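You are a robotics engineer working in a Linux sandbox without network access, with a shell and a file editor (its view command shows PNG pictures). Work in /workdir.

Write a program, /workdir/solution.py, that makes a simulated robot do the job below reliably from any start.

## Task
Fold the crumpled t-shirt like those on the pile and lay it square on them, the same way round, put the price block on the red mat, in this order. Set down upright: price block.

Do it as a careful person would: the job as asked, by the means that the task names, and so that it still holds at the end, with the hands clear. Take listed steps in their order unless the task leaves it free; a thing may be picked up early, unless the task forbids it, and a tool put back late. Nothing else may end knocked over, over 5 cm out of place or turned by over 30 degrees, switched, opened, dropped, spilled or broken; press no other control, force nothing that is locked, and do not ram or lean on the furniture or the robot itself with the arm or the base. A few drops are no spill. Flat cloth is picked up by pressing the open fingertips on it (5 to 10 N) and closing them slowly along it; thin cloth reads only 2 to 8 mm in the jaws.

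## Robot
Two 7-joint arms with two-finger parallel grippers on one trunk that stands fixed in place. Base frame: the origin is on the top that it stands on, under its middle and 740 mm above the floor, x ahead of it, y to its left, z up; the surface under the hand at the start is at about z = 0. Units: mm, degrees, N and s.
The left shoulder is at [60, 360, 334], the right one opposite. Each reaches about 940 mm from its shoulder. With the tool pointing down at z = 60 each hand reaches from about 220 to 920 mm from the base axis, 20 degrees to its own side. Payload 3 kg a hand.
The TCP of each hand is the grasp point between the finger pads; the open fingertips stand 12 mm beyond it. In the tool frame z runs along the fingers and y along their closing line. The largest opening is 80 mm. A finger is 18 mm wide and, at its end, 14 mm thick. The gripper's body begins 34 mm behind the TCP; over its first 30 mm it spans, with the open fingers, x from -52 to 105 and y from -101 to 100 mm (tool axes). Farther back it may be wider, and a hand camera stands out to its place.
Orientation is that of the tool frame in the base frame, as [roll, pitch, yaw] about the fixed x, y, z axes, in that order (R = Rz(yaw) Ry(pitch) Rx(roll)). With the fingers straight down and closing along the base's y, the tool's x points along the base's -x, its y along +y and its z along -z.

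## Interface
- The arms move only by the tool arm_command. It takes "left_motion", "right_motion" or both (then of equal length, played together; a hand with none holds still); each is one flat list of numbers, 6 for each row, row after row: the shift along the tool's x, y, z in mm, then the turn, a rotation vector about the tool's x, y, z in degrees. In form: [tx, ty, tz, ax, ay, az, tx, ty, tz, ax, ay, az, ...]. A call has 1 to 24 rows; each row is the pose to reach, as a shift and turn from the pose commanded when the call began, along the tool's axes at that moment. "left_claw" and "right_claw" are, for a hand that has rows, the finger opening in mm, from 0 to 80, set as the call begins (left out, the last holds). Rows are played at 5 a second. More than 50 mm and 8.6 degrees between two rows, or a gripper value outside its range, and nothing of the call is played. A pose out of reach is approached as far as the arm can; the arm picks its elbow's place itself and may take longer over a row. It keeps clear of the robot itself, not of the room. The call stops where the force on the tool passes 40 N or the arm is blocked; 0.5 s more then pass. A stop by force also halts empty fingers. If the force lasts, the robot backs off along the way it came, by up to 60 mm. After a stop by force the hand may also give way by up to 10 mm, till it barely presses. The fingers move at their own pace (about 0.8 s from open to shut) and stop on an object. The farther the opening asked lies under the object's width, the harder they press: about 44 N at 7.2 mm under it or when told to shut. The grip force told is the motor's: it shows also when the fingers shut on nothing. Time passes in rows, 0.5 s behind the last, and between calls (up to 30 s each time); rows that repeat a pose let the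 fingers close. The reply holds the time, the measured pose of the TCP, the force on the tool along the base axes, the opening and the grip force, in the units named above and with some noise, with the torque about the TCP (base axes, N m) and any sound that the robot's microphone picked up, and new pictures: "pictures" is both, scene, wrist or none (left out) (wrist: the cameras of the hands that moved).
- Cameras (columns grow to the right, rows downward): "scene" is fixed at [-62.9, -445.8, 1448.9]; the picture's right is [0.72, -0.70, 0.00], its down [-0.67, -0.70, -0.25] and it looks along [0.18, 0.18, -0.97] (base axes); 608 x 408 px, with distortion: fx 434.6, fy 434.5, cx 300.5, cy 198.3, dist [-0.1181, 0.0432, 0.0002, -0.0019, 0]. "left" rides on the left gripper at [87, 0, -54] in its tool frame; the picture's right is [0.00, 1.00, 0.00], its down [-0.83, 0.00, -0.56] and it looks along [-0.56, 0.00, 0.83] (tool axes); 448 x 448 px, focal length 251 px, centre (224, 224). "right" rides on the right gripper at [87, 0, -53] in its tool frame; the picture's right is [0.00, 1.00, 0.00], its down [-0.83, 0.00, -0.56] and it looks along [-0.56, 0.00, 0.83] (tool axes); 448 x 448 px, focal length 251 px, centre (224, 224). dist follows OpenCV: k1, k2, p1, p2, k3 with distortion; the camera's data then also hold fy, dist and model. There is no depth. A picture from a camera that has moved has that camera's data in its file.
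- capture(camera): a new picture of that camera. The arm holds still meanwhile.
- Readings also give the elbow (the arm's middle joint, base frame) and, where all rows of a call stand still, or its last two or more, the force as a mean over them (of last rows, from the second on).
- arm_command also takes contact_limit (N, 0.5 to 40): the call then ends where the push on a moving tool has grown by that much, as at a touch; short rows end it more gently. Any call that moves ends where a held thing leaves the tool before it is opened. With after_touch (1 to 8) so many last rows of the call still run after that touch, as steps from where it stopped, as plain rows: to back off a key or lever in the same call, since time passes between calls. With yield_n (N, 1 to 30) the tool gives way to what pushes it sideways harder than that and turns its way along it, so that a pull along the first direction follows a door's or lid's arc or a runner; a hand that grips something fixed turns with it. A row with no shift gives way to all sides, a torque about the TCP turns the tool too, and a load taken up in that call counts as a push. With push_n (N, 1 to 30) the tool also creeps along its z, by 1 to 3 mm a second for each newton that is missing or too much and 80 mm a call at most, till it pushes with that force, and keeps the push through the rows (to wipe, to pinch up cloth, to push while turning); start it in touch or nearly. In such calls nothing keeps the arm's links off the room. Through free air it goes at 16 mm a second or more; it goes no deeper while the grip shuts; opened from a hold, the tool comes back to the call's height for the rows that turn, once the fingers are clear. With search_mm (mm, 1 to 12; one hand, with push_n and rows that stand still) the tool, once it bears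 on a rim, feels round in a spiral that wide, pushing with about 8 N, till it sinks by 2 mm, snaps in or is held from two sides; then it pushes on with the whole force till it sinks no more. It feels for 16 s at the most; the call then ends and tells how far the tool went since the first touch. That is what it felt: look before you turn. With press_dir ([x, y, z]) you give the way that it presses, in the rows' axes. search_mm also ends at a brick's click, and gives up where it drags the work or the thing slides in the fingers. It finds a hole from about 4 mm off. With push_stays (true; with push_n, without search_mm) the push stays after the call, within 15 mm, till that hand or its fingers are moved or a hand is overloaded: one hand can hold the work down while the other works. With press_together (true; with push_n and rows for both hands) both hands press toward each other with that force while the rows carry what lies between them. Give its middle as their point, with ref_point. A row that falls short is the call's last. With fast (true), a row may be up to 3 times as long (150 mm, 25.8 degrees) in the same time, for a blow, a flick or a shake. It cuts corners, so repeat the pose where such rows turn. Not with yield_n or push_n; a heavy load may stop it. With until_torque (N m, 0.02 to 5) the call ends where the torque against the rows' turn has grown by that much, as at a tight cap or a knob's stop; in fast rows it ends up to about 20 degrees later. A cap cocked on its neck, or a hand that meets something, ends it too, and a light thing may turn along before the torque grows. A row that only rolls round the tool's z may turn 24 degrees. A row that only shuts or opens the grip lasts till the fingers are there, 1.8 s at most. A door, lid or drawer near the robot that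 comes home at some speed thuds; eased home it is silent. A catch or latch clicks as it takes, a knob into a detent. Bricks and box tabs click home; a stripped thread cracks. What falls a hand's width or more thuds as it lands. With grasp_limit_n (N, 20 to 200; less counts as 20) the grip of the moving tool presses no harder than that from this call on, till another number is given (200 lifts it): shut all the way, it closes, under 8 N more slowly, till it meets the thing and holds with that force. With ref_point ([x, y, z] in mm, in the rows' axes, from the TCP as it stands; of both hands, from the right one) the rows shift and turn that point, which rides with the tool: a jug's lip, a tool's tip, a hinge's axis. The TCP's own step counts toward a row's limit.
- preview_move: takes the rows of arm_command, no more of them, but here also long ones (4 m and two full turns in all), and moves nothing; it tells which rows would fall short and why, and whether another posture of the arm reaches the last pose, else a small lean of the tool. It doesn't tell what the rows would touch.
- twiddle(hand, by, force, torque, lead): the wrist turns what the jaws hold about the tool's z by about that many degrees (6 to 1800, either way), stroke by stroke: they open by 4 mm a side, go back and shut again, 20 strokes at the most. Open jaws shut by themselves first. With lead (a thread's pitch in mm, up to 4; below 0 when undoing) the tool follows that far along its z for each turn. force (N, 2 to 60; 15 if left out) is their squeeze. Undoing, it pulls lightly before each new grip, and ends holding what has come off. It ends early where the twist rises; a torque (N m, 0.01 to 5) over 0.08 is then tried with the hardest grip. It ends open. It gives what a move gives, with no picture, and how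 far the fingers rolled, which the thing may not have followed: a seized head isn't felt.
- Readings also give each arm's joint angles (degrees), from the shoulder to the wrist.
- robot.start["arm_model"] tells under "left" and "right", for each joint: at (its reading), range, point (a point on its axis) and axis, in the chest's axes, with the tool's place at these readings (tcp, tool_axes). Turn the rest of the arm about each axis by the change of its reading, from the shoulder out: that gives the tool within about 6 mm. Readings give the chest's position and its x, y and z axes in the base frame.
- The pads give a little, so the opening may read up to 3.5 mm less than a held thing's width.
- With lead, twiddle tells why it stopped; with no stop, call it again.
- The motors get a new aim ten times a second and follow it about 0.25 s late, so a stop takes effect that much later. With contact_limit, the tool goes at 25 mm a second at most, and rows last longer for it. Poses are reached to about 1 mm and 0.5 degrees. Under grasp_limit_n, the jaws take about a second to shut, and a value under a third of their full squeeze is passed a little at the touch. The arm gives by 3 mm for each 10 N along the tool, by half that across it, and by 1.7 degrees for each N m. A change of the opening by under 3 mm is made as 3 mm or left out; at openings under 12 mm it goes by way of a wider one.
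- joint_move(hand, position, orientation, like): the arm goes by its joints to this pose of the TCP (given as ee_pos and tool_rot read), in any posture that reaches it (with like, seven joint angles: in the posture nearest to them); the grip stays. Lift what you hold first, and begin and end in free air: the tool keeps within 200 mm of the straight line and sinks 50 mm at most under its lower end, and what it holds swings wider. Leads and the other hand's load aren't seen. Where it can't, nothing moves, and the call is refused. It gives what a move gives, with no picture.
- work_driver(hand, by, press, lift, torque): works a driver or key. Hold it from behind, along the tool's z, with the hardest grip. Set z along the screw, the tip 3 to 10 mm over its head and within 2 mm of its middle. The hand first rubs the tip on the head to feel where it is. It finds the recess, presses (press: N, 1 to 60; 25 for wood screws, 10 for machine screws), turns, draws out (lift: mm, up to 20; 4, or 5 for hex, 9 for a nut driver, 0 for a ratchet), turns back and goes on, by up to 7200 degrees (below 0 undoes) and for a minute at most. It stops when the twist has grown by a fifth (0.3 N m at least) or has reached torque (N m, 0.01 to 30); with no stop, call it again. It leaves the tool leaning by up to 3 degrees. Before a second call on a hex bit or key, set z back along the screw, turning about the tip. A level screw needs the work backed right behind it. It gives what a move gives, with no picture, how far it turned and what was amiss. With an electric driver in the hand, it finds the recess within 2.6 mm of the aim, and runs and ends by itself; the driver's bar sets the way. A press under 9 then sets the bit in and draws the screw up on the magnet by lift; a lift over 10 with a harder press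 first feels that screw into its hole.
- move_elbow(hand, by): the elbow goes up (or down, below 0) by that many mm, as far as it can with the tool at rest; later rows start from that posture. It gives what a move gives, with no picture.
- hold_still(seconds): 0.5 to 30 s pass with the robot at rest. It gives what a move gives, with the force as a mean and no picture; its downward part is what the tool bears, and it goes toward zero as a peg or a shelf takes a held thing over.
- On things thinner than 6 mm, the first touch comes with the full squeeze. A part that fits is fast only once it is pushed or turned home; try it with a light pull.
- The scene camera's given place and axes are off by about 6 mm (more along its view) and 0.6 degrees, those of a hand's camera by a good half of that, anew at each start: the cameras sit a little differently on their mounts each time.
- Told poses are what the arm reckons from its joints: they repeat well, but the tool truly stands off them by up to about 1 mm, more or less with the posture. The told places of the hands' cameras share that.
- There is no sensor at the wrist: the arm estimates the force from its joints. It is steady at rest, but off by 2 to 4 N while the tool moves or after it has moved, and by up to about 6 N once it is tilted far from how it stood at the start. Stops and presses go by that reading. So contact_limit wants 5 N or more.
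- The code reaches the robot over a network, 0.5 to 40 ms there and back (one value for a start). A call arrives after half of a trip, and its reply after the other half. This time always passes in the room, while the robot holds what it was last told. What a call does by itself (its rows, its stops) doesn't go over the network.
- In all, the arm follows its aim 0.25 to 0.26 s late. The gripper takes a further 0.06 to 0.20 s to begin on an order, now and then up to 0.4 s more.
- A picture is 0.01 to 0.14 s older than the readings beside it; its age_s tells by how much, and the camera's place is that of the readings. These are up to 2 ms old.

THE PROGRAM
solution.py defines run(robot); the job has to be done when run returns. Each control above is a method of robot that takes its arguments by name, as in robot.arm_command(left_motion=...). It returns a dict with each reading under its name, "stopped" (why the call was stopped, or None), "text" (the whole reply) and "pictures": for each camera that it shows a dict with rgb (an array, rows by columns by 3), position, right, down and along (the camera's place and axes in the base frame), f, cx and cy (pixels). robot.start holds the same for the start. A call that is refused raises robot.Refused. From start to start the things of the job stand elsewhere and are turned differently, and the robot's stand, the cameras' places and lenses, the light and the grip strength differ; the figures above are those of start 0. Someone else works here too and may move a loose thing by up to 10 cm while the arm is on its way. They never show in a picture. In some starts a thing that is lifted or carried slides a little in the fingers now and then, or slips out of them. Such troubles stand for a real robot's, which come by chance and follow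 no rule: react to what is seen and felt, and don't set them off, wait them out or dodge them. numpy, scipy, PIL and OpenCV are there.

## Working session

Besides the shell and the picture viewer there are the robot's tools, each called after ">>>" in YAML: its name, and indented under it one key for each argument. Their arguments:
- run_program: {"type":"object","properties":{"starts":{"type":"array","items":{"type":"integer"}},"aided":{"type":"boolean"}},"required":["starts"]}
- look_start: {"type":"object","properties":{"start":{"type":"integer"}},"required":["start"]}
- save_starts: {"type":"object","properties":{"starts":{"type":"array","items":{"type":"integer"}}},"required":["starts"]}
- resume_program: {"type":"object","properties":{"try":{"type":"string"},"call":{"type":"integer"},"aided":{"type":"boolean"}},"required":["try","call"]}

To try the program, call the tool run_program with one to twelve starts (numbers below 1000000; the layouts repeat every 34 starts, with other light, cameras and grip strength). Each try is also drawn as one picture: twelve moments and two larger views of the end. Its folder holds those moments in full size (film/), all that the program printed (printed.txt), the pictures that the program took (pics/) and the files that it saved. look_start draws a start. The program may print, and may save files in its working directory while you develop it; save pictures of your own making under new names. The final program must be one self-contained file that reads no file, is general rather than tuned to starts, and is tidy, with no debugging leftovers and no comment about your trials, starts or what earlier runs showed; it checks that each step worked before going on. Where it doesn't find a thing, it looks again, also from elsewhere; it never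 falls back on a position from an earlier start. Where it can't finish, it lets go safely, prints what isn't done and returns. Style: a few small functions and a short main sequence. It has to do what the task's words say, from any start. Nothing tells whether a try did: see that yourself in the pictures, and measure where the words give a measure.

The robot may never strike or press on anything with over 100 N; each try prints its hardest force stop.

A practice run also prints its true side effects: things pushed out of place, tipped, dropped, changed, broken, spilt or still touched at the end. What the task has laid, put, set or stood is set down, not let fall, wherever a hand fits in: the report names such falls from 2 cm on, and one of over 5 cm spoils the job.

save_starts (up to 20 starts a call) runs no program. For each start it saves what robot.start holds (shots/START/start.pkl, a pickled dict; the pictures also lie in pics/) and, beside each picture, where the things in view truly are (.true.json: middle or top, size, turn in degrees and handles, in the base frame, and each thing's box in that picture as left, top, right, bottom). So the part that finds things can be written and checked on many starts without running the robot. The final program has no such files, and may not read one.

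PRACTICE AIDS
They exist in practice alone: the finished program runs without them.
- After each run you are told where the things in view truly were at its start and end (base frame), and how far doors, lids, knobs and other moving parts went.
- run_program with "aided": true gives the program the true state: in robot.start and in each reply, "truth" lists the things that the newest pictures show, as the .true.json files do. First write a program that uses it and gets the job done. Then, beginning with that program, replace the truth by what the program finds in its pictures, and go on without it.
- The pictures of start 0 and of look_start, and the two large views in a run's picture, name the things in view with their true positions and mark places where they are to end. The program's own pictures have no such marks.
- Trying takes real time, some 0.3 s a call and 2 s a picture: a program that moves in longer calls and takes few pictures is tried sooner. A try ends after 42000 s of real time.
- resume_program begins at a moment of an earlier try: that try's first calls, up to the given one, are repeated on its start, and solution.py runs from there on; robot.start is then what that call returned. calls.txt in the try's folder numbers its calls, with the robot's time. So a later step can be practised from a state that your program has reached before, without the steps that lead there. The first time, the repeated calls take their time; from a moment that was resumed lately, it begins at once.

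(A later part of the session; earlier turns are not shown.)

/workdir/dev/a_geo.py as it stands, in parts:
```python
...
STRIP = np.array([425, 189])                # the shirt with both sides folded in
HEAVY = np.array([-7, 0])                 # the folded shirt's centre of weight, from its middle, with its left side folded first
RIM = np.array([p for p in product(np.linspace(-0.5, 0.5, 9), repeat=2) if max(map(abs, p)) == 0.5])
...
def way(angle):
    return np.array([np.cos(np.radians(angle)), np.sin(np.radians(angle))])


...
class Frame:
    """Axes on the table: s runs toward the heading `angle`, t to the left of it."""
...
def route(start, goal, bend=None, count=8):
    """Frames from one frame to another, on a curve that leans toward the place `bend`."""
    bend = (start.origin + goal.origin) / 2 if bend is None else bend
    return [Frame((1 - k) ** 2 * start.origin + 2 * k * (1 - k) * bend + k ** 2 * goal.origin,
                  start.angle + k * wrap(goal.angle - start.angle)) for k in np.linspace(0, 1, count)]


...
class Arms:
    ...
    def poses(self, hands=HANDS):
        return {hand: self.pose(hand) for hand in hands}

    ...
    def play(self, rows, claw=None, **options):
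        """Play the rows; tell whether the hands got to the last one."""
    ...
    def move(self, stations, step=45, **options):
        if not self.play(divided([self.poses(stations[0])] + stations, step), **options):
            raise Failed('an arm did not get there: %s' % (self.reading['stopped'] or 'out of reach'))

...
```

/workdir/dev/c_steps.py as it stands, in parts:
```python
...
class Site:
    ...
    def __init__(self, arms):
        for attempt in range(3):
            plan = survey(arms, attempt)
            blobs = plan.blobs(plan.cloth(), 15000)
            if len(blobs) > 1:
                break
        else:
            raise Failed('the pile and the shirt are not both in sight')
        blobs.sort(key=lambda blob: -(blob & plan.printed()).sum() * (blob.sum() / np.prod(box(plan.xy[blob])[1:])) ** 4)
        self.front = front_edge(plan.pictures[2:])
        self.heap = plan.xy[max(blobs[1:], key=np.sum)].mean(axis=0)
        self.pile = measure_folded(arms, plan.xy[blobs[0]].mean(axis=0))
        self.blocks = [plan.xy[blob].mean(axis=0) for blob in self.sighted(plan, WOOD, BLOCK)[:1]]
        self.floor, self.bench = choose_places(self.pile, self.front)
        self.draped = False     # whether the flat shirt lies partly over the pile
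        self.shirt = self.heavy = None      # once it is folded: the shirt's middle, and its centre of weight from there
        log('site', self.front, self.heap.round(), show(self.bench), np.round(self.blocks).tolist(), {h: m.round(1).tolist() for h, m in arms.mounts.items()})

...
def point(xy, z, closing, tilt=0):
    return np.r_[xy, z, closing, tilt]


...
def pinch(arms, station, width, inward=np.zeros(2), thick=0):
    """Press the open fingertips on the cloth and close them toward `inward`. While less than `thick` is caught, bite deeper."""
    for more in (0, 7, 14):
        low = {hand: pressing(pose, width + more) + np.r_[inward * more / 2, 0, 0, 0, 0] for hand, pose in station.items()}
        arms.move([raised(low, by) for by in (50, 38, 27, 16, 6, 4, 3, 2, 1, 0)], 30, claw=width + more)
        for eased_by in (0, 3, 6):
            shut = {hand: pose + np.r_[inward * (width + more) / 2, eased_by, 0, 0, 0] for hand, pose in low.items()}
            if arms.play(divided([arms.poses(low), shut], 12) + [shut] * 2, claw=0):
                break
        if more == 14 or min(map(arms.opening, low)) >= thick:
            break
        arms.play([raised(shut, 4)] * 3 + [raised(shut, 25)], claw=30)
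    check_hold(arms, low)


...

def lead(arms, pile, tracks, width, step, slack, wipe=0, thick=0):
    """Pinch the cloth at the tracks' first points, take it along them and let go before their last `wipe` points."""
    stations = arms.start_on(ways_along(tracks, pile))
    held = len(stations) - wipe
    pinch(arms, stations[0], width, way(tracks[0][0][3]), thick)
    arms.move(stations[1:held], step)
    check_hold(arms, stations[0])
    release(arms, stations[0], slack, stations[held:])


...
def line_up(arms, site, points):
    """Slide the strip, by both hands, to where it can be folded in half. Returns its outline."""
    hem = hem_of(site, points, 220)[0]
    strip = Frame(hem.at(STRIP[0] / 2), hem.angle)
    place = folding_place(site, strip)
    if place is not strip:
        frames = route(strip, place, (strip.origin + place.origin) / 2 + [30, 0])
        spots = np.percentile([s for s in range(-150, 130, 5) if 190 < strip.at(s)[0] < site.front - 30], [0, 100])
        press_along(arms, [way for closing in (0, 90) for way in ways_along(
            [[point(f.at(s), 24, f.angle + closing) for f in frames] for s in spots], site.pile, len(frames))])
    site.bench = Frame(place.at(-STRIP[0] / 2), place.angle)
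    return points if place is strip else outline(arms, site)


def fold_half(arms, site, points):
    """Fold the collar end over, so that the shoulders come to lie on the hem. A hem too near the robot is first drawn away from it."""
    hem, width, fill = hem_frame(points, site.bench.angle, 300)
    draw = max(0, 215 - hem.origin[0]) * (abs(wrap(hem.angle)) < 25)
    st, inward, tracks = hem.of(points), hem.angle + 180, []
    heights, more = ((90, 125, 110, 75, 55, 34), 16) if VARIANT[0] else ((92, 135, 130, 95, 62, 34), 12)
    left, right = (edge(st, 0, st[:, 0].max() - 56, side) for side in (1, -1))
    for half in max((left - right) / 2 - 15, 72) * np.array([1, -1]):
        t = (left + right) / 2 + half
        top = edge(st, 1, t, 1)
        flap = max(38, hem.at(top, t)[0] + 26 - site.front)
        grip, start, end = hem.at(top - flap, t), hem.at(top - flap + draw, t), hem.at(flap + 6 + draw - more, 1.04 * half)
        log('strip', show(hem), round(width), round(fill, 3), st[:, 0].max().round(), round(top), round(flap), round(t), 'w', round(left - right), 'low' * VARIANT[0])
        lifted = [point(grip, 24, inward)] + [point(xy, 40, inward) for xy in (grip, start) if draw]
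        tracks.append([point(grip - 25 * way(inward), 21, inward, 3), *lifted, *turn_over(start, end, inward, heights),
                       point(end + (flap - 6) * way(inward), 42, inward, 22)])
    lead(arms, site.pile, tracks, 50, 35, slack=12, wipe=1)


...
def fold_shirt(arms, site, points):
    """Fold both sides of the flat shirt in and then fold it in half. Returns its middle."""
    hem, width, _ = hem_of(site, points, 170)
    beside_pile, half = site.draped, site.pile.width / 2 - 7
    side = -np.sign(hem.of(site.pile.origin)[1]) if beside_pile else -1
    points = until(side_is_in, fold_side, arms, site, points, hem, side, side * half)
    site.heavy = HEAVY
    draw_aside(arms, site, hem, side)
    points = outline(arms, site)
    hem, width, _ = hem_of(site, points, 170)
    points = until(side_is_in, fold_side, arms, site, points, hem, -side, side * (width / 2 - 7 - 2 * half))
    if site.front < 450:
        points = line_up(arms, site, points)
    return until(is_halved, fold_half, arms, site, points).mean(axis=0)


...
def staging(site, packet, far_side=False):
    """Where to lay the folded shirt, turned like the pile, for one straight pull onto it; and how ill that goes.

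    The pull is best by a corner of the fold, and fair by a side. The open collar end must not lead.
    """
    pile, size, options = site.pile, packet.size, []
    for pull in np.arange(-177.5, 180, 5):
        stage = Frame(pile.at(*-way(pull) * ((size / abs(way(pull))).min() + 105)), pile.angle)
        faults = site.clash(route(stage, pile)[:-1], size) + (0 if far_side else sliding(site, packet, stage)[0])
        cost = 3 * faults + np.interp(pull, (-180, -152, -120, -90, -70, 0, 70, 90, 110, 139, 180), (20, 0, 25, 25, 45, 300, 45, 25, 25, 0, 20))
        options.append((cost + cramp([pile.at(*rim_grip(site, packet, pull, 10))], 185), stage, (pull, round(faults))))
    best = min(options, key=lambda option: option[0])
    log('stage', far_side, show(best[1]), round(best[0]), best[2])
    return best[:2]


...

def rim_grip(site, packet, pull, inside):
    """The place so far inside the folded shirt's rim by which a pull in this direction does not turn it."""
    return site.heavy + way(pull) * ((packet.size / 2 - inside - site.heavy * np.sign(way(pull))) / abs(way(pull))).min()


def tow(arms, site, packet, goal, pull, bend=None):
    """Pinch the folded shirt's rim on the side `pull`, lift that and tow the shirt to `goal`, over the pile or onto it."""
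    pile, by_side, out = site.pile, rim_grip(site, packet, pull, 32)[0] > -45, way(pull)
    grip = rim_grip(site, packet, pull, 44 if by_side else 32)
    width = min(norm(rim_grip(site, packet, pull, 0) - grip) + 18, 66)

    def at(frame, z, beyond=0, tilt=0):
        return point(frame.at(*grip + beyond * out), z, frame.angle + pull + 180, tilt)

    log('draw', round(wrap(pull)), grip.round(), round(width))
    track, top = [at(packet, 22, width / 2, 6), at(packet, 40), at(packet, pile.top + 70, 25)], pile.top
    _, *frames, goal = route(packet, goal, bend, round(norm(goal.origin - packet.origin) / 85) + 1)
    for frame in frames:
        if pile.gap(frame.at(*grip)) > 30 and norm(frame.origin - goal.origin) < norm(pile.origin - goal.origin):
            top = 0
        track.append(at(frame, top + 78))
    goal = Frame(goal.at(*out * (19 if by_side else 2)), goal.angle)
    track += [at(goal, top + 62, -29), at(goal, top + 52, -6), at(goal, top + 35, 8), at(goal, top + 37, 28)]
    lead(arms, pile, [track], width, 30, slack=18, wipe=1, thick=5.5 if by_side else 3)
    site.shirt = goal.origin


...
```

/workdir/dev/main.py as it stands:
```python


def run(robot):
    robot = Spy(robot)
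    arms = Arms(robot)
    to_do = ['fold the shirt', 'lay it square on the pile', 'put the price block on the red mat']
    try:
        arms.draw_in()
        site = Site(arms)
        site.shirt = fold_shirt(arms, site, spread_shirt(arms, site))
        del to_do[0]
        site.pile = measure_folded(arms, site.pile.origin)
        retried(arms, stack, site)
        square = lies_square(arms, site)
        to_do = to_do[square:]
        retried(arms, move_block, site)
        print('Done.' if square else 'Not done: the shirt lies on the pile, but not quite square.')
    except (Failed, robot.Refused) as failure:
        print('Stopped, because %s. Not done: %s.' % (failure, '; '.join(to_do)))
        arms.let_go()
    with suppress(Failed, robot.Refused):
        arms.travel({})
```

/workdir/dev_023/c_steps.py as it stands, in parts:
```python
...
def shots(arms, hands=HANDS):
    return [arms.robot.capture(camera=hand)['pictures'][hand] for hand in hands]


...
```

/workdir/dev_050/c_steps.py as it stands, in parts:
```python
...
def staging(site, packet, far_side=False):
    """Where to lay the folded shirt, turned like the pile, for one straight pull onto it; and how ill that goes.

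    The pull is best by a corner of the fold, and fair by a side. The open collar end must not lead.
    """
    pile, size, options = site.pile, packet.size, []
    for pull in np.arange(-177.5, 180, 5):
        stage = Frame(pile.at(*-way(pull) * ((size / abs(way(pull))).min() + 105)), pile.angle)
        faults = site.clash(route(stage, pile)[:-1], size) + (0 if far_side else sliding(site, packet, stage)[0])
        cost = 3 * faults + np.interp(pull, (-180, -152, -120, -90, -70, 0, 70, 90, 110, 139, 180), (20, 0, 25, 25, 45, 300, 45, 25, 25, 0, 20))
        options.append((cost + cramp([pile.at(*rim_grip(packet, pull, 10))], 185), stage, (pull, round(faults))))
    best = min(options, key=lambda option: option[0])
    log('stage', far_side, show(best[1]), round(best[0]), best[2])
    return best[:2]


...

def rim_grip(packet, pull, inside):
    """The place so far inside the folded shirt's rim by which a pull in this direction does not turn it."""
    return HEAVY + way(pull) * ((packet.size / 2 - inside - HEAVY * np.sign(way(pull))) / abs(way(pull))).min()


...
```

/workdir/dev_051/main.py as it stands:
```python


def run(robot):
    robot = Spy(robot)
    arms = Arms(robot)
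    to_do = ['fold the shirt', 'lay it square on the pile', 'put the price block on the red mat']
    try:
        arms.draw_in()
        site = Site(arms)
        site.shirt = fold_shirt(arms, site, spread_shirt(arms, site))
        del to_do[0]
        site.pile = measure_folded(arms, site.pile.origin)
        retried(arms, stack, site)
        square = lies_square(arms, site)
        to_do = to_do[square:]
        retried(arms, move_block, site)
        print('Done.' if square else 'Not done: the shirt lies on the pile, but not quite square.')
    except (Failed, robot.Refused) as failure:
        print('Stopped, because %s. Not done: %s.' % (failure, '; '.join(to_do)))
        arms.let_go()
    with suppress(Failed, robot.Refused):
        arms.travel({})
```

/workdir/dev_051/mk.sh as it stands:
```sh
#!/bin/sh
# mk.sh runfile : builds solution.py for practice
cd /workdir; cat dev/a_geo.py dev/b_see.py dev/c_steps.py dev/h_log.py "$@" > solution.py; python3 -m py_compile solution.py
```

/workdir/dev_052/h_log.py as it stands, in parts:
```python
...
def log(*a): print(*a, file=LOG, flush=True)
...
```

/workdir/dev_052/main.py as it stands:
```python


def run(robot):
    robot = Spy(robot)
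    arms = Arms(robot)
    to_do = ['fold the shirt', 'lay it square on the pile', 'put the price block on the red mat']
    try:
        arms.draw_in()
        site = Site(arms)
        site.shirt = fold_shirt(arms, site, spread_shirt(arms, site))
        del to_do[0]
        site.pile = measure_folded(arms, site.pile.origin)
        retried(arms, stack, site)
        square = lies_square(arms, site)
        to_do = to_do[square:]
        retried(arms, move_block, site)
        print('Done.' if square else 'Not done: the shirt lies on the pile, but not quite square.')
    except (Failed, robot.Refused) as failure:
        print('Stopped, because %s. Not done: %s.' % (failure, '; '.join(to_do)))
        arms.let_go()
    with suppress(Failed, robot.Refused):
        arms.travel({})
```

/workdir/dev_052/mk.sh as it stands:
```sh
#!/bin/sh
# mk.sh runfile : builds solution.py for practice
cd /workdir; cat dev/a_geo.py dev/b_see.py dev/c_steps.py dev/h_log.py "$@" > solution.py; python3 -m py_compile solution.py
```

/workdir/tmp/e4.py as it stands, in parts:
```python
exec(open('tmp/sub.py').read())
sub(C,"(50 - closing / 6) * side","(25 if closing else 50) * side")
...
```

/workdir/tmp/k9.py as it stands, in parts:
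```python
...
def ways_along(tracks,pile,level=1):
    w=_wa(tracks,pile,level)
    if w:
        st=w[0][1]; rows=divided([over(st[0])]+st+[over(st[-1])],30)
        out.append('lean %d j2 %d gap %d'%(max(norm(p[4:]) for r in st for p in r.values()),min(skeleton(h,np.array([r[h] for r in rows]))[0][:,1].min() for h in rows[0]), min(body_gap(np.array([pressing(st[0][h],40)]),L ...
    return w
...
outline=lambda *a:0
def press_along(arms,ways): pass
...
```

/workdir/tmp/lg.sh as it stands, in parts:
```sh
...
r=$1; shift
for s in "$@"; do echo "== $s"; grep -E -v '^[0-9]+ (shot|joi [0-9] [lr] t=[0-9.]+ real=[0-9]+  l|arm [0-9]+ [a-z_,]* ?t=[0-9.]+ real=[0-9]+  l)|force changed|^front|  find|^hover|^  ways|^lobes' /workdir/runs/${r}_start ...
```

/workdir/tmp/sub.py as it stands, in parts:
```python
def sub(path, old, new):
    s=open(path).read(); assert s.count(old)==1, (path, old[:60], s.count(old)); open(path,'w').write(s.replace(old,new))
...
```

```bash
cd /workdir; f(){ grep -n -B$3 -A$4 "$2" runs/$1/log.txt | sed -E 's/  */ /g;s/ real=[0-9]*//' | cut -c1-190; echo; }; f 053_start130 "FAILED fold_side" 9 14 | grep -v -E "shot|joi"; f 052_start68 "FAILED fold_side" 9 0| grep -v -E "shot|joi";  f 053_start147 "force passed" 7 2| grep -v -E "shot|joi"; grep -h -A12 "^flat" runs/053_start1{36,39,40,42,44,47}/log.txt | grep -E "grip|arm 4" | sed -E 's/  */ /g;s/ real=[0-9]*//' | cut -c1-150
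```

```text
101- grip 42 104 47 45
102- grip 326 202 47 104
103- ways [(('l', (-90, -90)), 52, 11), (('l', (-90, 90)), 57, 9), (('r', (-90, -90)), 65, 14)] 
106-90 arm 13 t=177.2 l(114 40 16) F1 o35.9 j17,16,162,37 r(402 126 15) F3 o36.2 j39,5,114,-3
107-91 arm 4 t=178.9 l(114 23 15) F4 o0.0 j18,13,160,26 r(402 107 15) F3 o2.2 j37,4,117,-4
108:FAILED fold_side it is not in the jaws
109-92 arm 1 t=179.6 l(114 23 15) F4 o0.0 j18,13,160,26 r(402 107 15) F3 o2.2 j37,4,117,-4
110-93 arm 1 contact_limit t=180.3 l(114 23 15) F4 o0.0 j18,13,160,26 r(402 107 15) F3 o2.2 j37,4,117,-4
111-94 arm 1 t=181.9 l(114 23 15) F2 o79.9 j18,14,160,26 r(402 107 14) F3 o79.9 j37,4,117,-4
112-95 arm 5 t=183.4 l(215 -1 114) F-1 o79.9 j0,-35,158,-27 r(401 107 113) F0 o79.9 j27,12,114,6
117-NOT DONE fold_side
118- grip 42 69 47 10
119- grip 326 159 47 74
120- ways [(('l', (-90, -90)), 45, 4), (('r', (-90, -90)), 48, 13), (('l', (-90, 90)), 55, 4)] 

99- grip 326 189 48 38
100- ways [(('r', (90, 90)), 33, 4), (('r', (-90, 90)), 33, 4), (('r', (-90, -90)), 33, 4)] 
106-90 arm 12 t=166.8 l(255 -165 15) F3 o36.3 j35,2,122,-6 r(542 -87 15) F1 o35.6 j34,2,123,-1
107-91 arm 4 t=168.2 l(257 -148 15) F6 o2.3 j33,0,126,-5 r(541 -68 14) F1 o0.0 j35,2,121,-1
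108:FAILED fold_side it is not in the jaws

69-flat [ 589. -112.] 179.5 319 0.97 438.0
70- grip 42 -134 -85 37
71- grip 326 -172 -85 49
72- ways [(('r', (-90, -90)), 23, 1), (('r', (90, -90)), 23, 1), (('r', (-90, 90)), 23, 1)] 
75-63 arm 11 t=112.0 l(264 81 16) F9 o36.1 j18,0,162,-1 r(548 41 15) F2 o35.8 j42,2,106,-2
76:64 arm 4 t=113.8 STOP row 4 (left hand): force passed its limit at 55 N (the readings are fr l(265 63 17) F7 o2.5 j19,0,159,-1 r(548 22 15) F2 o2.2 j41,1,109,-1
77-65 arm 3 t=114.9 l(265 62 17) F5 o2.5 j19,0,159,-1 r(548 24 16) F1 o2.2 j41,0,108,-1
78-66 arm 12 t=117.8 l(263 -72 27) F4 o2.5 j25,1,139,-3 r(548 -64 29) F1 o2.2 j34,1,120,-1

 grip 42 -132 -85 34
 grip 326 -180 -85 57
64 arm 4 t=115.6 l(266 69 17) F5 o4.0 j18,0,160,0 r(550 24 14) F2 o2.3 j42,0,108,0
 grip 42 -137 -85 40
 grip 326 -172 -85 49
64 arm 4 t=115.7 STOP row 4 (left hand): force passed its limit at 49 N (the readings are fr l(264 63 18) F2 o2.9 j18,0,159,2 r(548 23 15) F1 o2.4 j41
 grip 42 -130 -86 32
 grip 326 -174 -86 50
64 arm 4 t=115.7 l(262 69 16) F15 o3.4 j19,0,160,-1 r(545 24 15) F4 o2.2 j41,1,109,-1
 grip 42 -133 -88 33
 grip 326 -178 -88 52
64 arm 4 t=116.7 l(262 73 16) F11 o4.0 j18,0,161,1 r(544 24 15) F6 o2.3 j41,1,109,-2
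 grip 42 -138 -86 40
 grip 326 -183 -86 59
67 arm 4 t=126.6 l(548 29 16) F5 o4.2 j38,0,115,0 r(265 81 15) F7 o3.7 j28,-1,137,-2
 grip 42 -134 -85 37
 grip 326 -172 -85 49
64 arm 4 t=113.8 STOP row 4 (left hand): force passed its limit at 55 N (the readings are fr l(265 63 17) F7 o2.5 j19,0,159,-1 r(548 22 15) F2 o2.2 j4
```

```bash
cd /workdir; cat tmp/flat.py; python3 tmp/flat.py '^flat' 5 5 053_start130 053_start147 053_start139 053_start122
```

```text
# flat.py TAG K run... : the look before each log line that starts with TAG (regex)
exec(open('tmp/t1.py').read().split("if __name__")[0])
import re
ims=[]; K=float(sys.argv[2]); most=int(sys.argv[3])
for d in [d for r in sys.argv[4:] for d in sorted(glob.glob(f'runs/{r}*'))]:
    fs=sorted(f for f in glob.glob(d+'/pics/*.png') if '/000_' not in f); L=open(d+'/log.txt').read().split('\n')
    k=len(fs)-sum(bool(re.match(r'\d+ shot',l)) for l in L); done=set()
    for l in L:
        if re.match(r'\d+ shot',l): k+=1
        elif re.match(sys.argv[1],l) and k not in done and len(done)<most:
            done.add(k); a,b=fs[k-2:k]; P=[load(a),load(b)]; two=a[-8:]!=b[-8:]
            c=np.mean([p['position'][:2] for p in P],0)
            if not two: c=c+35*way(heading(P[0]['down']))
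            half=290 if two else 175
            pl=Plan(P,c,half,cell=half/150/K,z=4 if two else 30); im=show(pl)
            for x in range(-300,800,100):
                for y in range(-900,1100,100): cv2.circle(im,px(pl,(x,y)),1,(0,0,255),-1)
            cv2.putText(im,'%s %s %s'%(d[5:8],d[14:],l.strip()[:5]),(4,14),0,.45,(255,255,255),1); ims.append(im)
sheet(ims,1920)
```

```bash
cd /workdir; python3 tmp/flat.py '^flat|^  grip|^strip' 1.25 5 053_start130 052_start68 053_start147;  sed -n 92,135p runs/053_start130/log.txt | grep -E "shot|grip|^aside|^strip" | cut -c1-170
```

```text
85 shot left [([[75, -154, 21], [77, 36, 14], [409, 127, 4], [389, -115, 17]], [486.0, -115.0, -7.0], 0.77, 38.0)]
86 shot right [([[75, -154, 21], [77, 36, 14], [409, 127, 4], [389, -115, 17]], [486.0, -115.0, -7.0], 0.77, 38.0)]
  grip 42 104 47 45
  grip 326 202 47 104
98 shot left [([[72, -153, 20], [77, -3, 11], [410, 84, 1], [386, -111, 17]], [485.0, -111.0, -6.0], 0.71, 40.0)]
99 shot right [([[72, -153, 20], [77, -3, 11], [410, 84, 1], [386, -111, 17]], [485.0, -111.0, -6.0], 0.71, 40.0)]
  grip 42 69 47 10
  grip 326 159 47 74
111 shot left [([[72, -153, 20], [75, -31, 20], [396, -114, 19], [388, -104, 14]], [484.0, -109.0, -6.0], 0.56, 45.0)]
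112 shot right [([[72, -153, 20], [75, -31, 20], [396, -114, 19], [388, -104, 14]], [484.0, -109.0, -6.0], 0.56, 45.0)]
strip [  61. -114.] 1.0 198 0.974 438.0 425 42 75 w 190 low
strip [  61. -114.] 1.0 198 0.974 438.0 415 38 -85 w 190 low
```

View /workdir/tmp/v.jpg

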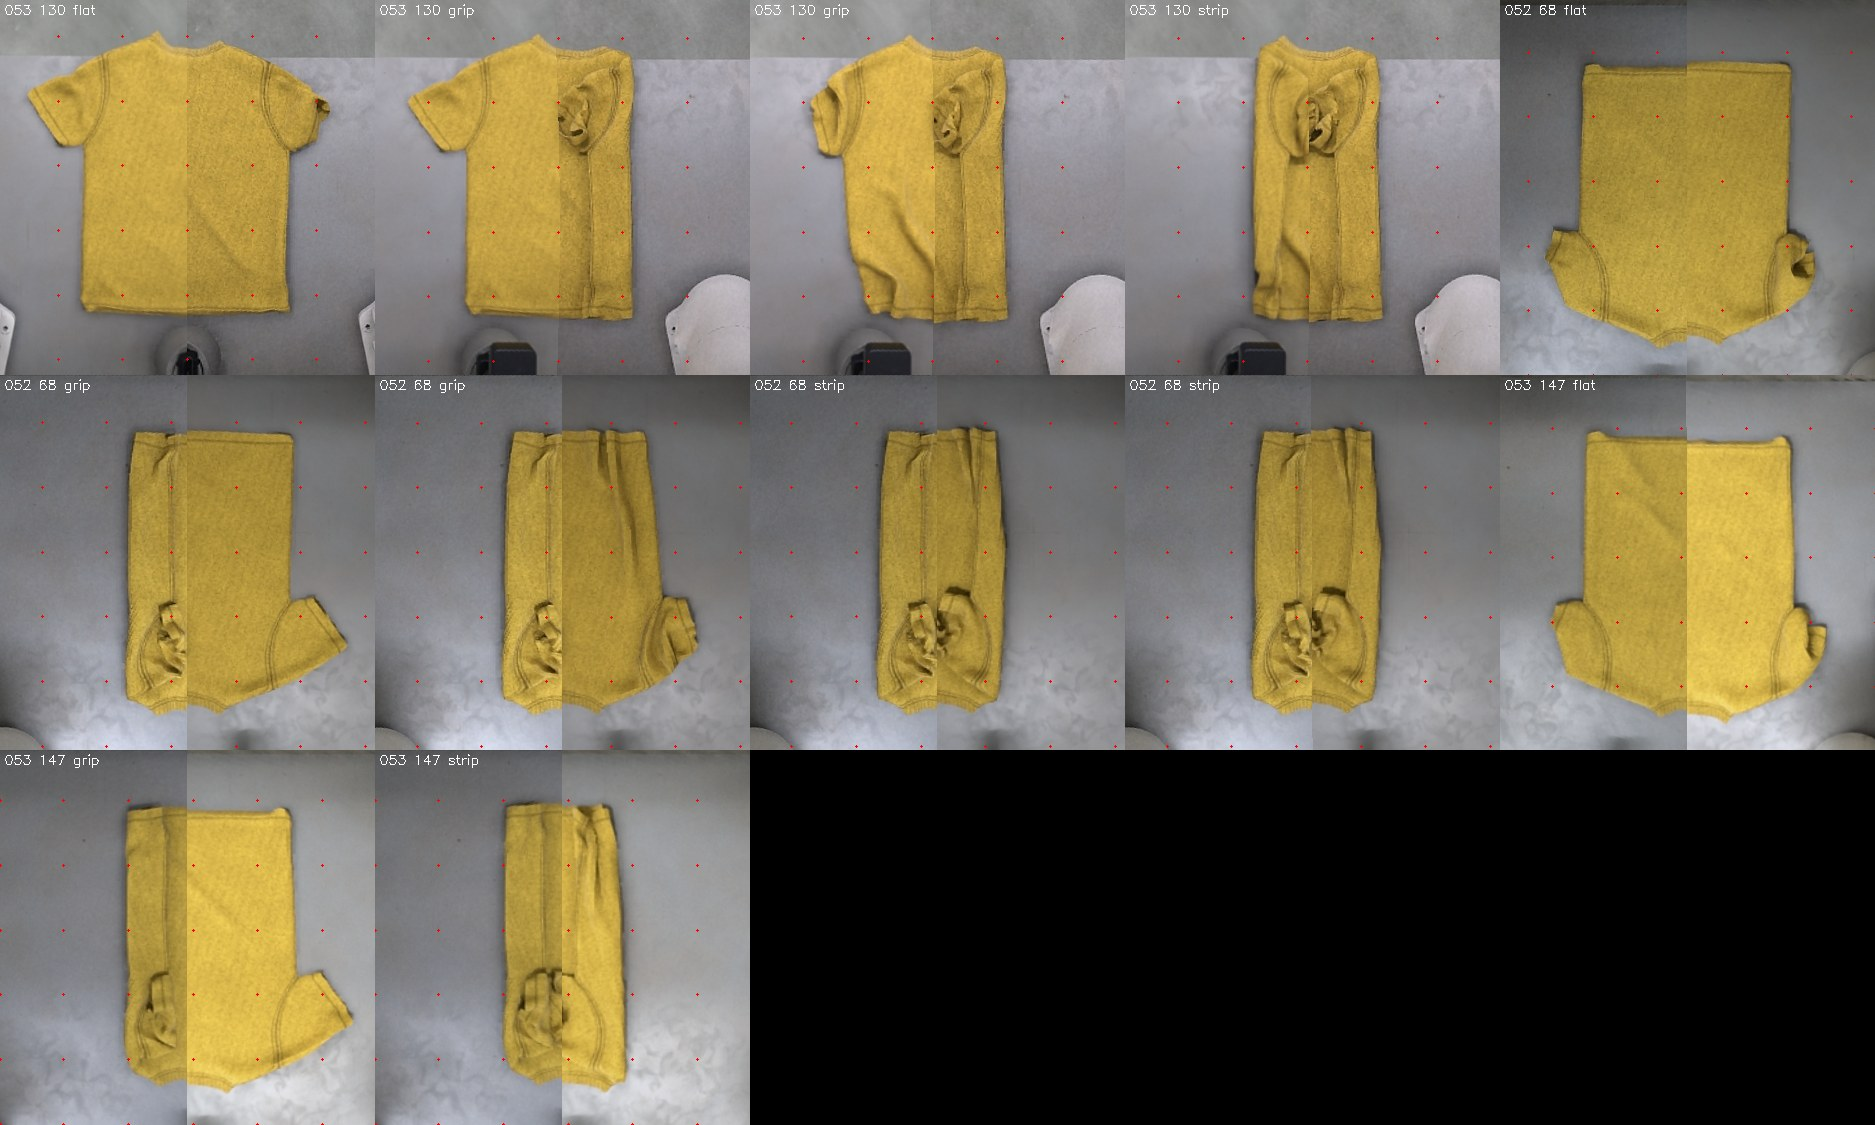

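```bash
cd /workdir; cat > tmp/pf.py <<'E'
# pf.py RUN.. : force before/after closing for each pinch, by step
import re,sys,glob,numpy as np,collections
D=collections.defaultdict(list)
for d in [d for r in sys.argv[1:] for d in sorted(glob.glob(f'runs/{r}*'))]:
    L=open(d+'/log.txt').read().split('\n'); tag=''; prev=None; ng=0
    for l in L:
        for k in ('cuffs','hem','strip','draw'):
            if l.startswith(k): tag=k
        if l.startswith('flat'): ng=0
        if l.startswith('  grip 3') or l.startswith('  grip 2'): ng+=1; tag='side%d'%ng
        m=re.match(r'\d+ arm (\d+)',l)
        if not m: continue
        H=[tuple(map(float,h)) for h in re.findall(r'[lr]\((-?\d+) (-?\d+) (-?\d+)\) F(-?\d+) o([\d.]+)',l)]
        if prev:
            hs=[(a,b) for a,b in zip(prev,H) if a[2]<32 and 30<a[4]<79 and (b[4]<12 or 'STOP' in l) and b[2]<32]
            for a,b in hs:
                t=tag
                if tag.startswith('side') and len(hs)==2:
                    o=[x for x,_ in hs if x is not a][0]; A=max(a[0],o[0])>520; t+=' hem' if (a[0]>o[0])==A else ' slv'
                D[t].append((a[3],b[3],b[4],'STOP' in l,d[5:]))
        prev=H
for t,v in sorted(D.items()):
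    a=np.array([x[:3] for x in v]); print(t,len(v),'Fpre',np.percentile(a[:,0],[10,50,90]),'Fpost',np.percentile(a[:,1],[10,50,90]),'o',np.percentile(a[:,2],[0,10,50,90]),'stops',sum(x[3] for x in v),'miss',[(x[0],x[4]) for x in v if x[2]<1.2])
E
python3 tmp/pf.py 049 050 051 052 053
```

```text
 18 Fpre [0.  1.5 5. ] Fpost [-1.   2.5  8. ] o [1.9  2.28 3.05 3.63] stops 0 miss []
cuffs 98 Fpre [0. 2. 5.] Fpost [0. 4. 7.] o [1.8  2.2  3.15 4.2 ] stops 0 miss []
draw 69 Fpre [1. 3. 5.] Fpost [ 4.   8.  12.2] o [3.1  4.78 6.6  8.02] stops 0 miss []
hem 116 Fpre [1. 3. 5.] Fpost [2. 5. 9.] o [1.7 2.1 2.5 3.1] stops 0 miss []
side1 hem 53 Fpre [1. 3. 4.] Fpost [2. 4. 6.] o [1.9  2.1  2.3  2.88] stops 2 miss []
side1 slv 53 Fpre [3. 5. 8.] Fpost [ 4.  7. 12.] o [2.1  2.3  2.9  3.96] stops 2 miss []
side2 hem 51 Fpre [1. 3. 5.] Fpost [2. 4. 6.] o [0.  2.1 2.3 2.7] stops 0 miss [(1.0, '052_start68'), (1.0, '053_start130')]
side2 slv 51 Fpre [2. 4. 7.] Fpost [ 3.  5. 10.] o [1.4 2.1 2.5 3.2] stops 0 miss []
side3 5 Fpre [6.  7.  9.2] Fpost [ 9.4 12.  16. ] o [3.3  3.34 3.4  5.96] stops 0 miss []
side3 hem 2 Fpre [-0.4  2.   4.4] Fpost [2.7 5.5 8.3] o [1.9  1.91 1.95 1.99] stops 0 miss []
side3 slv 2 Fpre [3.3 4.5 5.7] Fpost [ 3.8  7.  10.2] o [2.4  2.42 2.5  2.58] stops 0 miss []
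strip 100 Fpre [0. 2. 3.] Fpost [2. 4. 7.] o [0.   2.59 4.   5.03] stops 0 miss [(1.0, '051_start111'), (2.0, '051_start111'), (1.0, '051_start111')]
```

```bash
cd /workdir; python3 - <<'E'
exec(open('tmp/sub.py').read())
sub(C, "    heights, more = ((90, 125, 110, 75, 55, 34), 16) if VARIANT[0] else ((92, 135, 130, 95, 62, 34), 12)\n", "    heights, more = ((92, 135, 135, 110, 75, 34), 26) if VARIANT[0] else ((92, 135, 130, 95, 62, 34), 24)\n")
sub(C, "'low' * VARIANT[0]", "'hi' * VARIANT[0]")
sub(C, '''        for eased_by in (0, 3, 6):
''', '''        low = {hand: pose + [0, 0, np.clip(arms.reading[hand + '_contact_force'][2] - 4, -4, 6) / 4, 0, 0, 0] for hand, pose in low.items()}
        arms.play([low])
        for eased_by in (0, 3, 6):
''')
sub(A, "HEAVY = np.array([-7, 0])                 # the folded shirt's centre of weight, from its middle, with its left side folded first", "HEAVY = np.array([-2, -8])                  # the folded shirt's centre of weight, from its middle")
sub(C, "    site.heavy = HEAVY\n", "")
sub(C, "        self.shirt = self.heavy = None      # once it is folded: the shirt's middle, and its centre of weight from there\n", "        self.shirt = None       # the shirt's middle, once it is folded\n")
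sub(C, "def rim_grip(site, packet, pull, inside):", "def rim_grip(packet, pull, inside):")
sub(C, "    return site.heavy + way(pull) * ((packet.size / 2 - inside - site.heavy * np.sign(way(pull))) / abs(way(pull))).min()", "    return HEAVY + way(pull) * ((packet.size / 2 - inside - HEAVY * np.sign(way(pull))) / abs(way(pull))).min()")
s=open(C).read().replace("rim_grip(site, packet","rim_grip(packet"); open(C,'w').write(s)
sub(C, "(19 if by_side else 2)", "(9 if by_side else 0)")
sub(C, '''    arms.move(stations[1:held], step)
''', '''    if watch:
        for k in range(1, held):
            arms.move(stations[k:k + 1], step)
            if 2 <= k < held - 2:
                log('watch', k, held, np.round(*arms.poses(stations[0]).values()).tolist())
                arms.shots(list(stations[0]))
    else:
        arms.move(stations[1:held], step)
''')
sub(C, "slack, wipe=0, thick=0):", "slack, wipe=0, thick=0, watch=False):")
sub(C, "thick=5.5 if by_side else 3)", "thick=5.5 if by_side else 3, watch=bend is None)")
sub(C, "        track.append(at(frame, top + 78))\n", "        track.append(at(frame, top + 78, 0, 22 * (bend is None and norm(frame.origin - goal.origin) < 200)))\n")
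E
grep -n "rim_grip" dev/c_steps.py | cut -c1-120; sh dev/mk.sh dev/main.py; N=3 sh tmp/lg.sh 053 122 | tail -22
```

```text
471:        options.append((cost + cramp([pile.at(*rim_grip(packet, pull, 10))], 185), stage, (pull, round(faults))))
520:def rim_grip(packet, pull, inside):
527:    pile, by_side, out = site.pile, rim_grip(packet, pull, 32)[0] > -45, way(pull)
528:    grip = rim_grip(packet, pull, 44 if by_side else 32)
529:    width = min(norm(rim_grip(packet, pull, 0) - grip) + 18, 66)
== 122
trueblock (273.0, 655.0, -105.0)
truepile (43.0, 563.0, 172.0)
folded [ 45. 562.] 172.5 224x185 top 36
site 367.0 [118. 104.] [58. 0.] 0.0 [[270.0, 654.0]] 
cuffs [11. 2.] [-12. -5.]
hem [165. -15.] 3.5 316 0.962
flat [67. -0.] 2.0 320 0.967 328.0
 grip 42 -126 -85 29
 grip 272 -192 -85 69
aside [ 72. -120.] 2.0 [125. 260.]
 grip 42 101 49 40
 grip 266 122 49 35
place [ 280. -124.] -4.0 489 [280. -24.] -88.0 52
102 arm 14 push_n t=201.4 STOP row 9 (right hand): the arm was blocked (forearm on the other arm); th l(235 -13 18) F5 o79.6 j23,-10,151,-45 r(333 -113 22) F3 o79.7 j19,1
 ['the left wrist leant on something, up to 23 N']
 ['the left wrist leant on something, up to 5 N']
 ['the left wrist leant on something, up to 5 N']
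```

```bash
cd /workdir; grep -A14 "^place" runs/053_start122/log.txt | sed -E 's/  */ /g;s/ real=[0-9]*//' | cut -c1-260; grep -E "^ *(9[6-9]|10[0-2])\b" runs/053_start122/calls.txt | cut -c1-200
```

```text
place [ 280. -124.] -4.0 489 [280. -24.] -88.0 52
 ways [(('l', (-90, 90)), 163, 78), (('r', (90, -90)), 165, 91), (('r', (-90, -90)), 176, 97)] row 10/23 [('arms.h+', 66), ('arms.h0', 30), ('r:j6', 20)] [[236, -13, 24, -136, -18, -17], [332, -113, 24, 44, 13, 12]]
 ways [(('l', (-90, 90)), 68, 17), (('l', (90, 90)), 103, 47), (('l', (-90, -90)), 114, 52)] 
96 joi 0 r t=189.1 l(271 37 400) F0 o79.6 j-26,2,134,-3 r(330 -640 480) F0 o79.7 j-37,0,135,-11
97 joi 0 l t=192.3 l(195 -92 124) F0 o79.6 j9,-4,143,-5 r(330 -640 480) F0 o79.7 j-37,0,135,-11
98 joi 0 r t=194.9 l(195 -92 124) F0 o79.6 j9,-4,143,-5 r(364 -130 124) F1 o79.7 j5,16,146,16
100 arm 7 t=196.8 l(194 -118 24) F2 o79.6 j28,-11,137,-19 r(335 -128 24) F3 o79.7 j19,16,149,16
101 arm 9 push_n t=199.2 l(196 -119 18) F10 o79.7 j29,-11,136,-18 r(334 -128 21) F9 o79.6 j20,17,149,16
102 arm 14 push_n t=201.4 STOP row 9 (right hand): the arm was blocked (forearm on the other arm); th l(235 -13 18) F5 o79.6 j23,-10,151,-45 r(333 -113 22) F3 o79.7 j19,19,156,35
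 ['the left wrist leant on something, up to 23 N']
103 arm 1 t=202.1 l(235 -13 18) F5 o79.7 j23,-10,151,-45 r(333 -113 22) F3 o79.7 j19,19,156,35
 ['the left wrist leant on something, up to 5 N']
104 arm 3 t=203.4 l(215 8 118) F0 o79.6 j-1,18,163,-11 r(354 -135 122) F-2 o79.7 j-3,12,159,24
 ['the left wrist leant on something, up to 5 N']
105 joi 0 l t=207.8 l(330 640 480) F0 o79.6 j-37,0,135,-11 r(354 -135 122) F-2 o79.7 j-2,12,159,24
96 189.1 s joint_move
97 192.3 s joint_move
98 194.9 s joint_move
99 194.9 s preview_move
100 196.8 s arm_command
101 199.2 s arm_command
102 201.4 s arm_command
```

View /workdir/runs/053_start122/film.png

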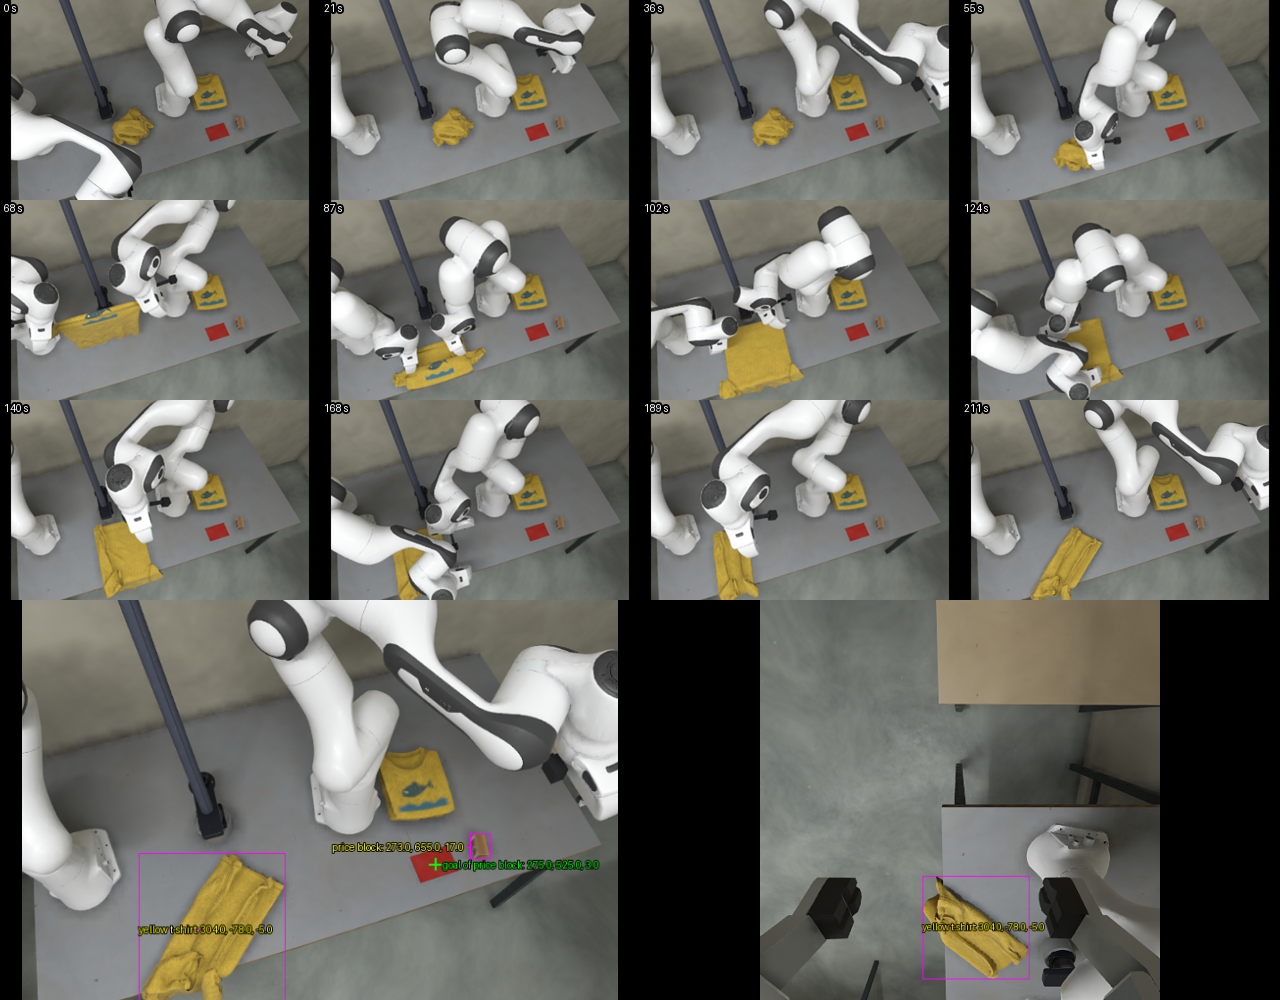

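```bash
cd /workdir; python3 - <<'E'
exec(open('tmp/sub.py').read())
sub(C, '''    if place is not strip:
        frames = route(strip, place, (strip.origin + place.origin) / 2 + [30, 0])
        spots = np.percentile([s for s in range(-150, 130, 5) if 190 < strip.at(s)[0] < site.front - 30], [0, 100])
        press_along(arms, [way for closing in (0, 90) for way in ways_along(
            [[point(f.at(s), 24, f.angle + closing) for f in frames] for s in spots], site.pile, len(frames))])
    site.bench = Frame(place.at(-STRIP[0] / 2), place.angle)
    return points if place is strip else outline(arms, site)
''', '''    frames = route(strip, place, (strip.origin + place.origin) / 2 + [30, 0], 9)
    for leg in (frames[:4], frames[3:]) if place is not strip else ():
        spots = np.percentile([s for s in range(-150, 130, 5) if 190 < leg[0].at(s)[0] < site.front - 30], [0, 100])
        press_along(arms, [way for closing in (0, 90) for way in ways_along(
            [[point(f.at(s), 24, f.angle + closing) for f in leg] for s in spots], site.pile, len(leg))])
    site.bench = Frame(place.at(-STRIP[0] / 2), place.angle)
    return outline(arms, site)
''')
E
sh dev/mk.sh dev/main.py; cat tmp/k9.py | head -40
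```

```text
# the whole chain's planning on drawn outlines
exec(open('dev/a_geo.py').read()); exec(open('dev/b_see.py').read()); exec(open('dev/c_steps.py').read()); exec(open('tmp/lay.py').read().split("if __name__")[0])
import sys,time
VARIANT=[1,1]

exec('def why'+open('dev/h_log.py').read().split('def why')[1])
show=lambda f:'%s %.0f'%(f.origin.round().astype(int).tolist(),f.angle)
out=[]
def log(*a): out.append(' '.join(map(str,a if a[0]!='  ways' else ['e/w',*a[1][0][1:],a[2]])))
_wa=ways_along
def ways_along(tracks,pile,level=1):
    w=_wa(tracks,pile,level)
    if w:
        st=w[0][1]; rows=divided([over(st[0])]+st+[over(st[-1])],30)
        out.append('lean %d j2 %d gap %d'%(max(norm(p[4:]) for r in st for p in r.values()),min(skeleton(h,np.array([r[h] for r in rows]))[0][:,1].min() for h in rows[0]), min(body_gap(np.array([pressing(st[0][h],40)]),LOW) for h in st[0])))
    return w
def lead(arms,pile,tracks,*a,**k): ways_along(tracks,pile)
outline=lambda *a:0
def press_along(arms,ways): pass
class Stop(Exception): pass
class FA:
    def start_on(s,ways): raise Stop()
def pts(f,poly,front):
    m=np.zeros((300,300),np.uint8); cv2.fillPoly(m,[np.int32([(t/2+150,s/2+20) for s,t in poly])],1); i,j=np.nonzero(m)
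    P=f.origin+np.c_[(i-20)*2,(j-150)*2]@f.axes; return P[P[:,0]<front+12]
def sidep(open_): return [(0,161),(265,161),(270,205),(365,190),(425,65),(437,50)] if open_ else [(0,92),(412,92),(425,65),(437,50)]
poly=lambda l,r: sidep(l)+[(s,-t) for s,t in sidep(r)[::-1]]
def fold(o,a,l=222,w=186):
    P=Folded.__new__(Folded); Frame.__init__(P,o,a); P.length,P.width,P.top=l,w,33; P.size=np.array([l,w]); P.rim=P.origin+RIM*P.size@P.axes; return P
def slide_to(arms,site,packet,stage): slide(arms,site,packet,stage); return fold(stage.origin,stage.angle)
steps=sys.argv[1]
for n in map(int,sys.argv[2:]):
    L=LAY[n]; site=Site.__new__(Site); p=L.get('pile') or {10:(255,130,170),23:(215,140,160),25:(190,140,-170),11:(300,-520,0),26:(300,-520,0)}[n]
    P=site.pile=fold(p[:2],p[2],225); site.blocks=[np.array(L['block'][:2])]; F=site.front=L['front']
    LOW=fold(p[:2],p[2],229,189); LOW.top=17
    site.floor,site.bench=choose_places(P,F); b=site.bench; side=int(np.sign(b.of(P.origin)[1]))
    def go(name,f,*a):
        out.clear()
        if name[0] in steps or name=='line':
            try: f(FA(),*a)
```

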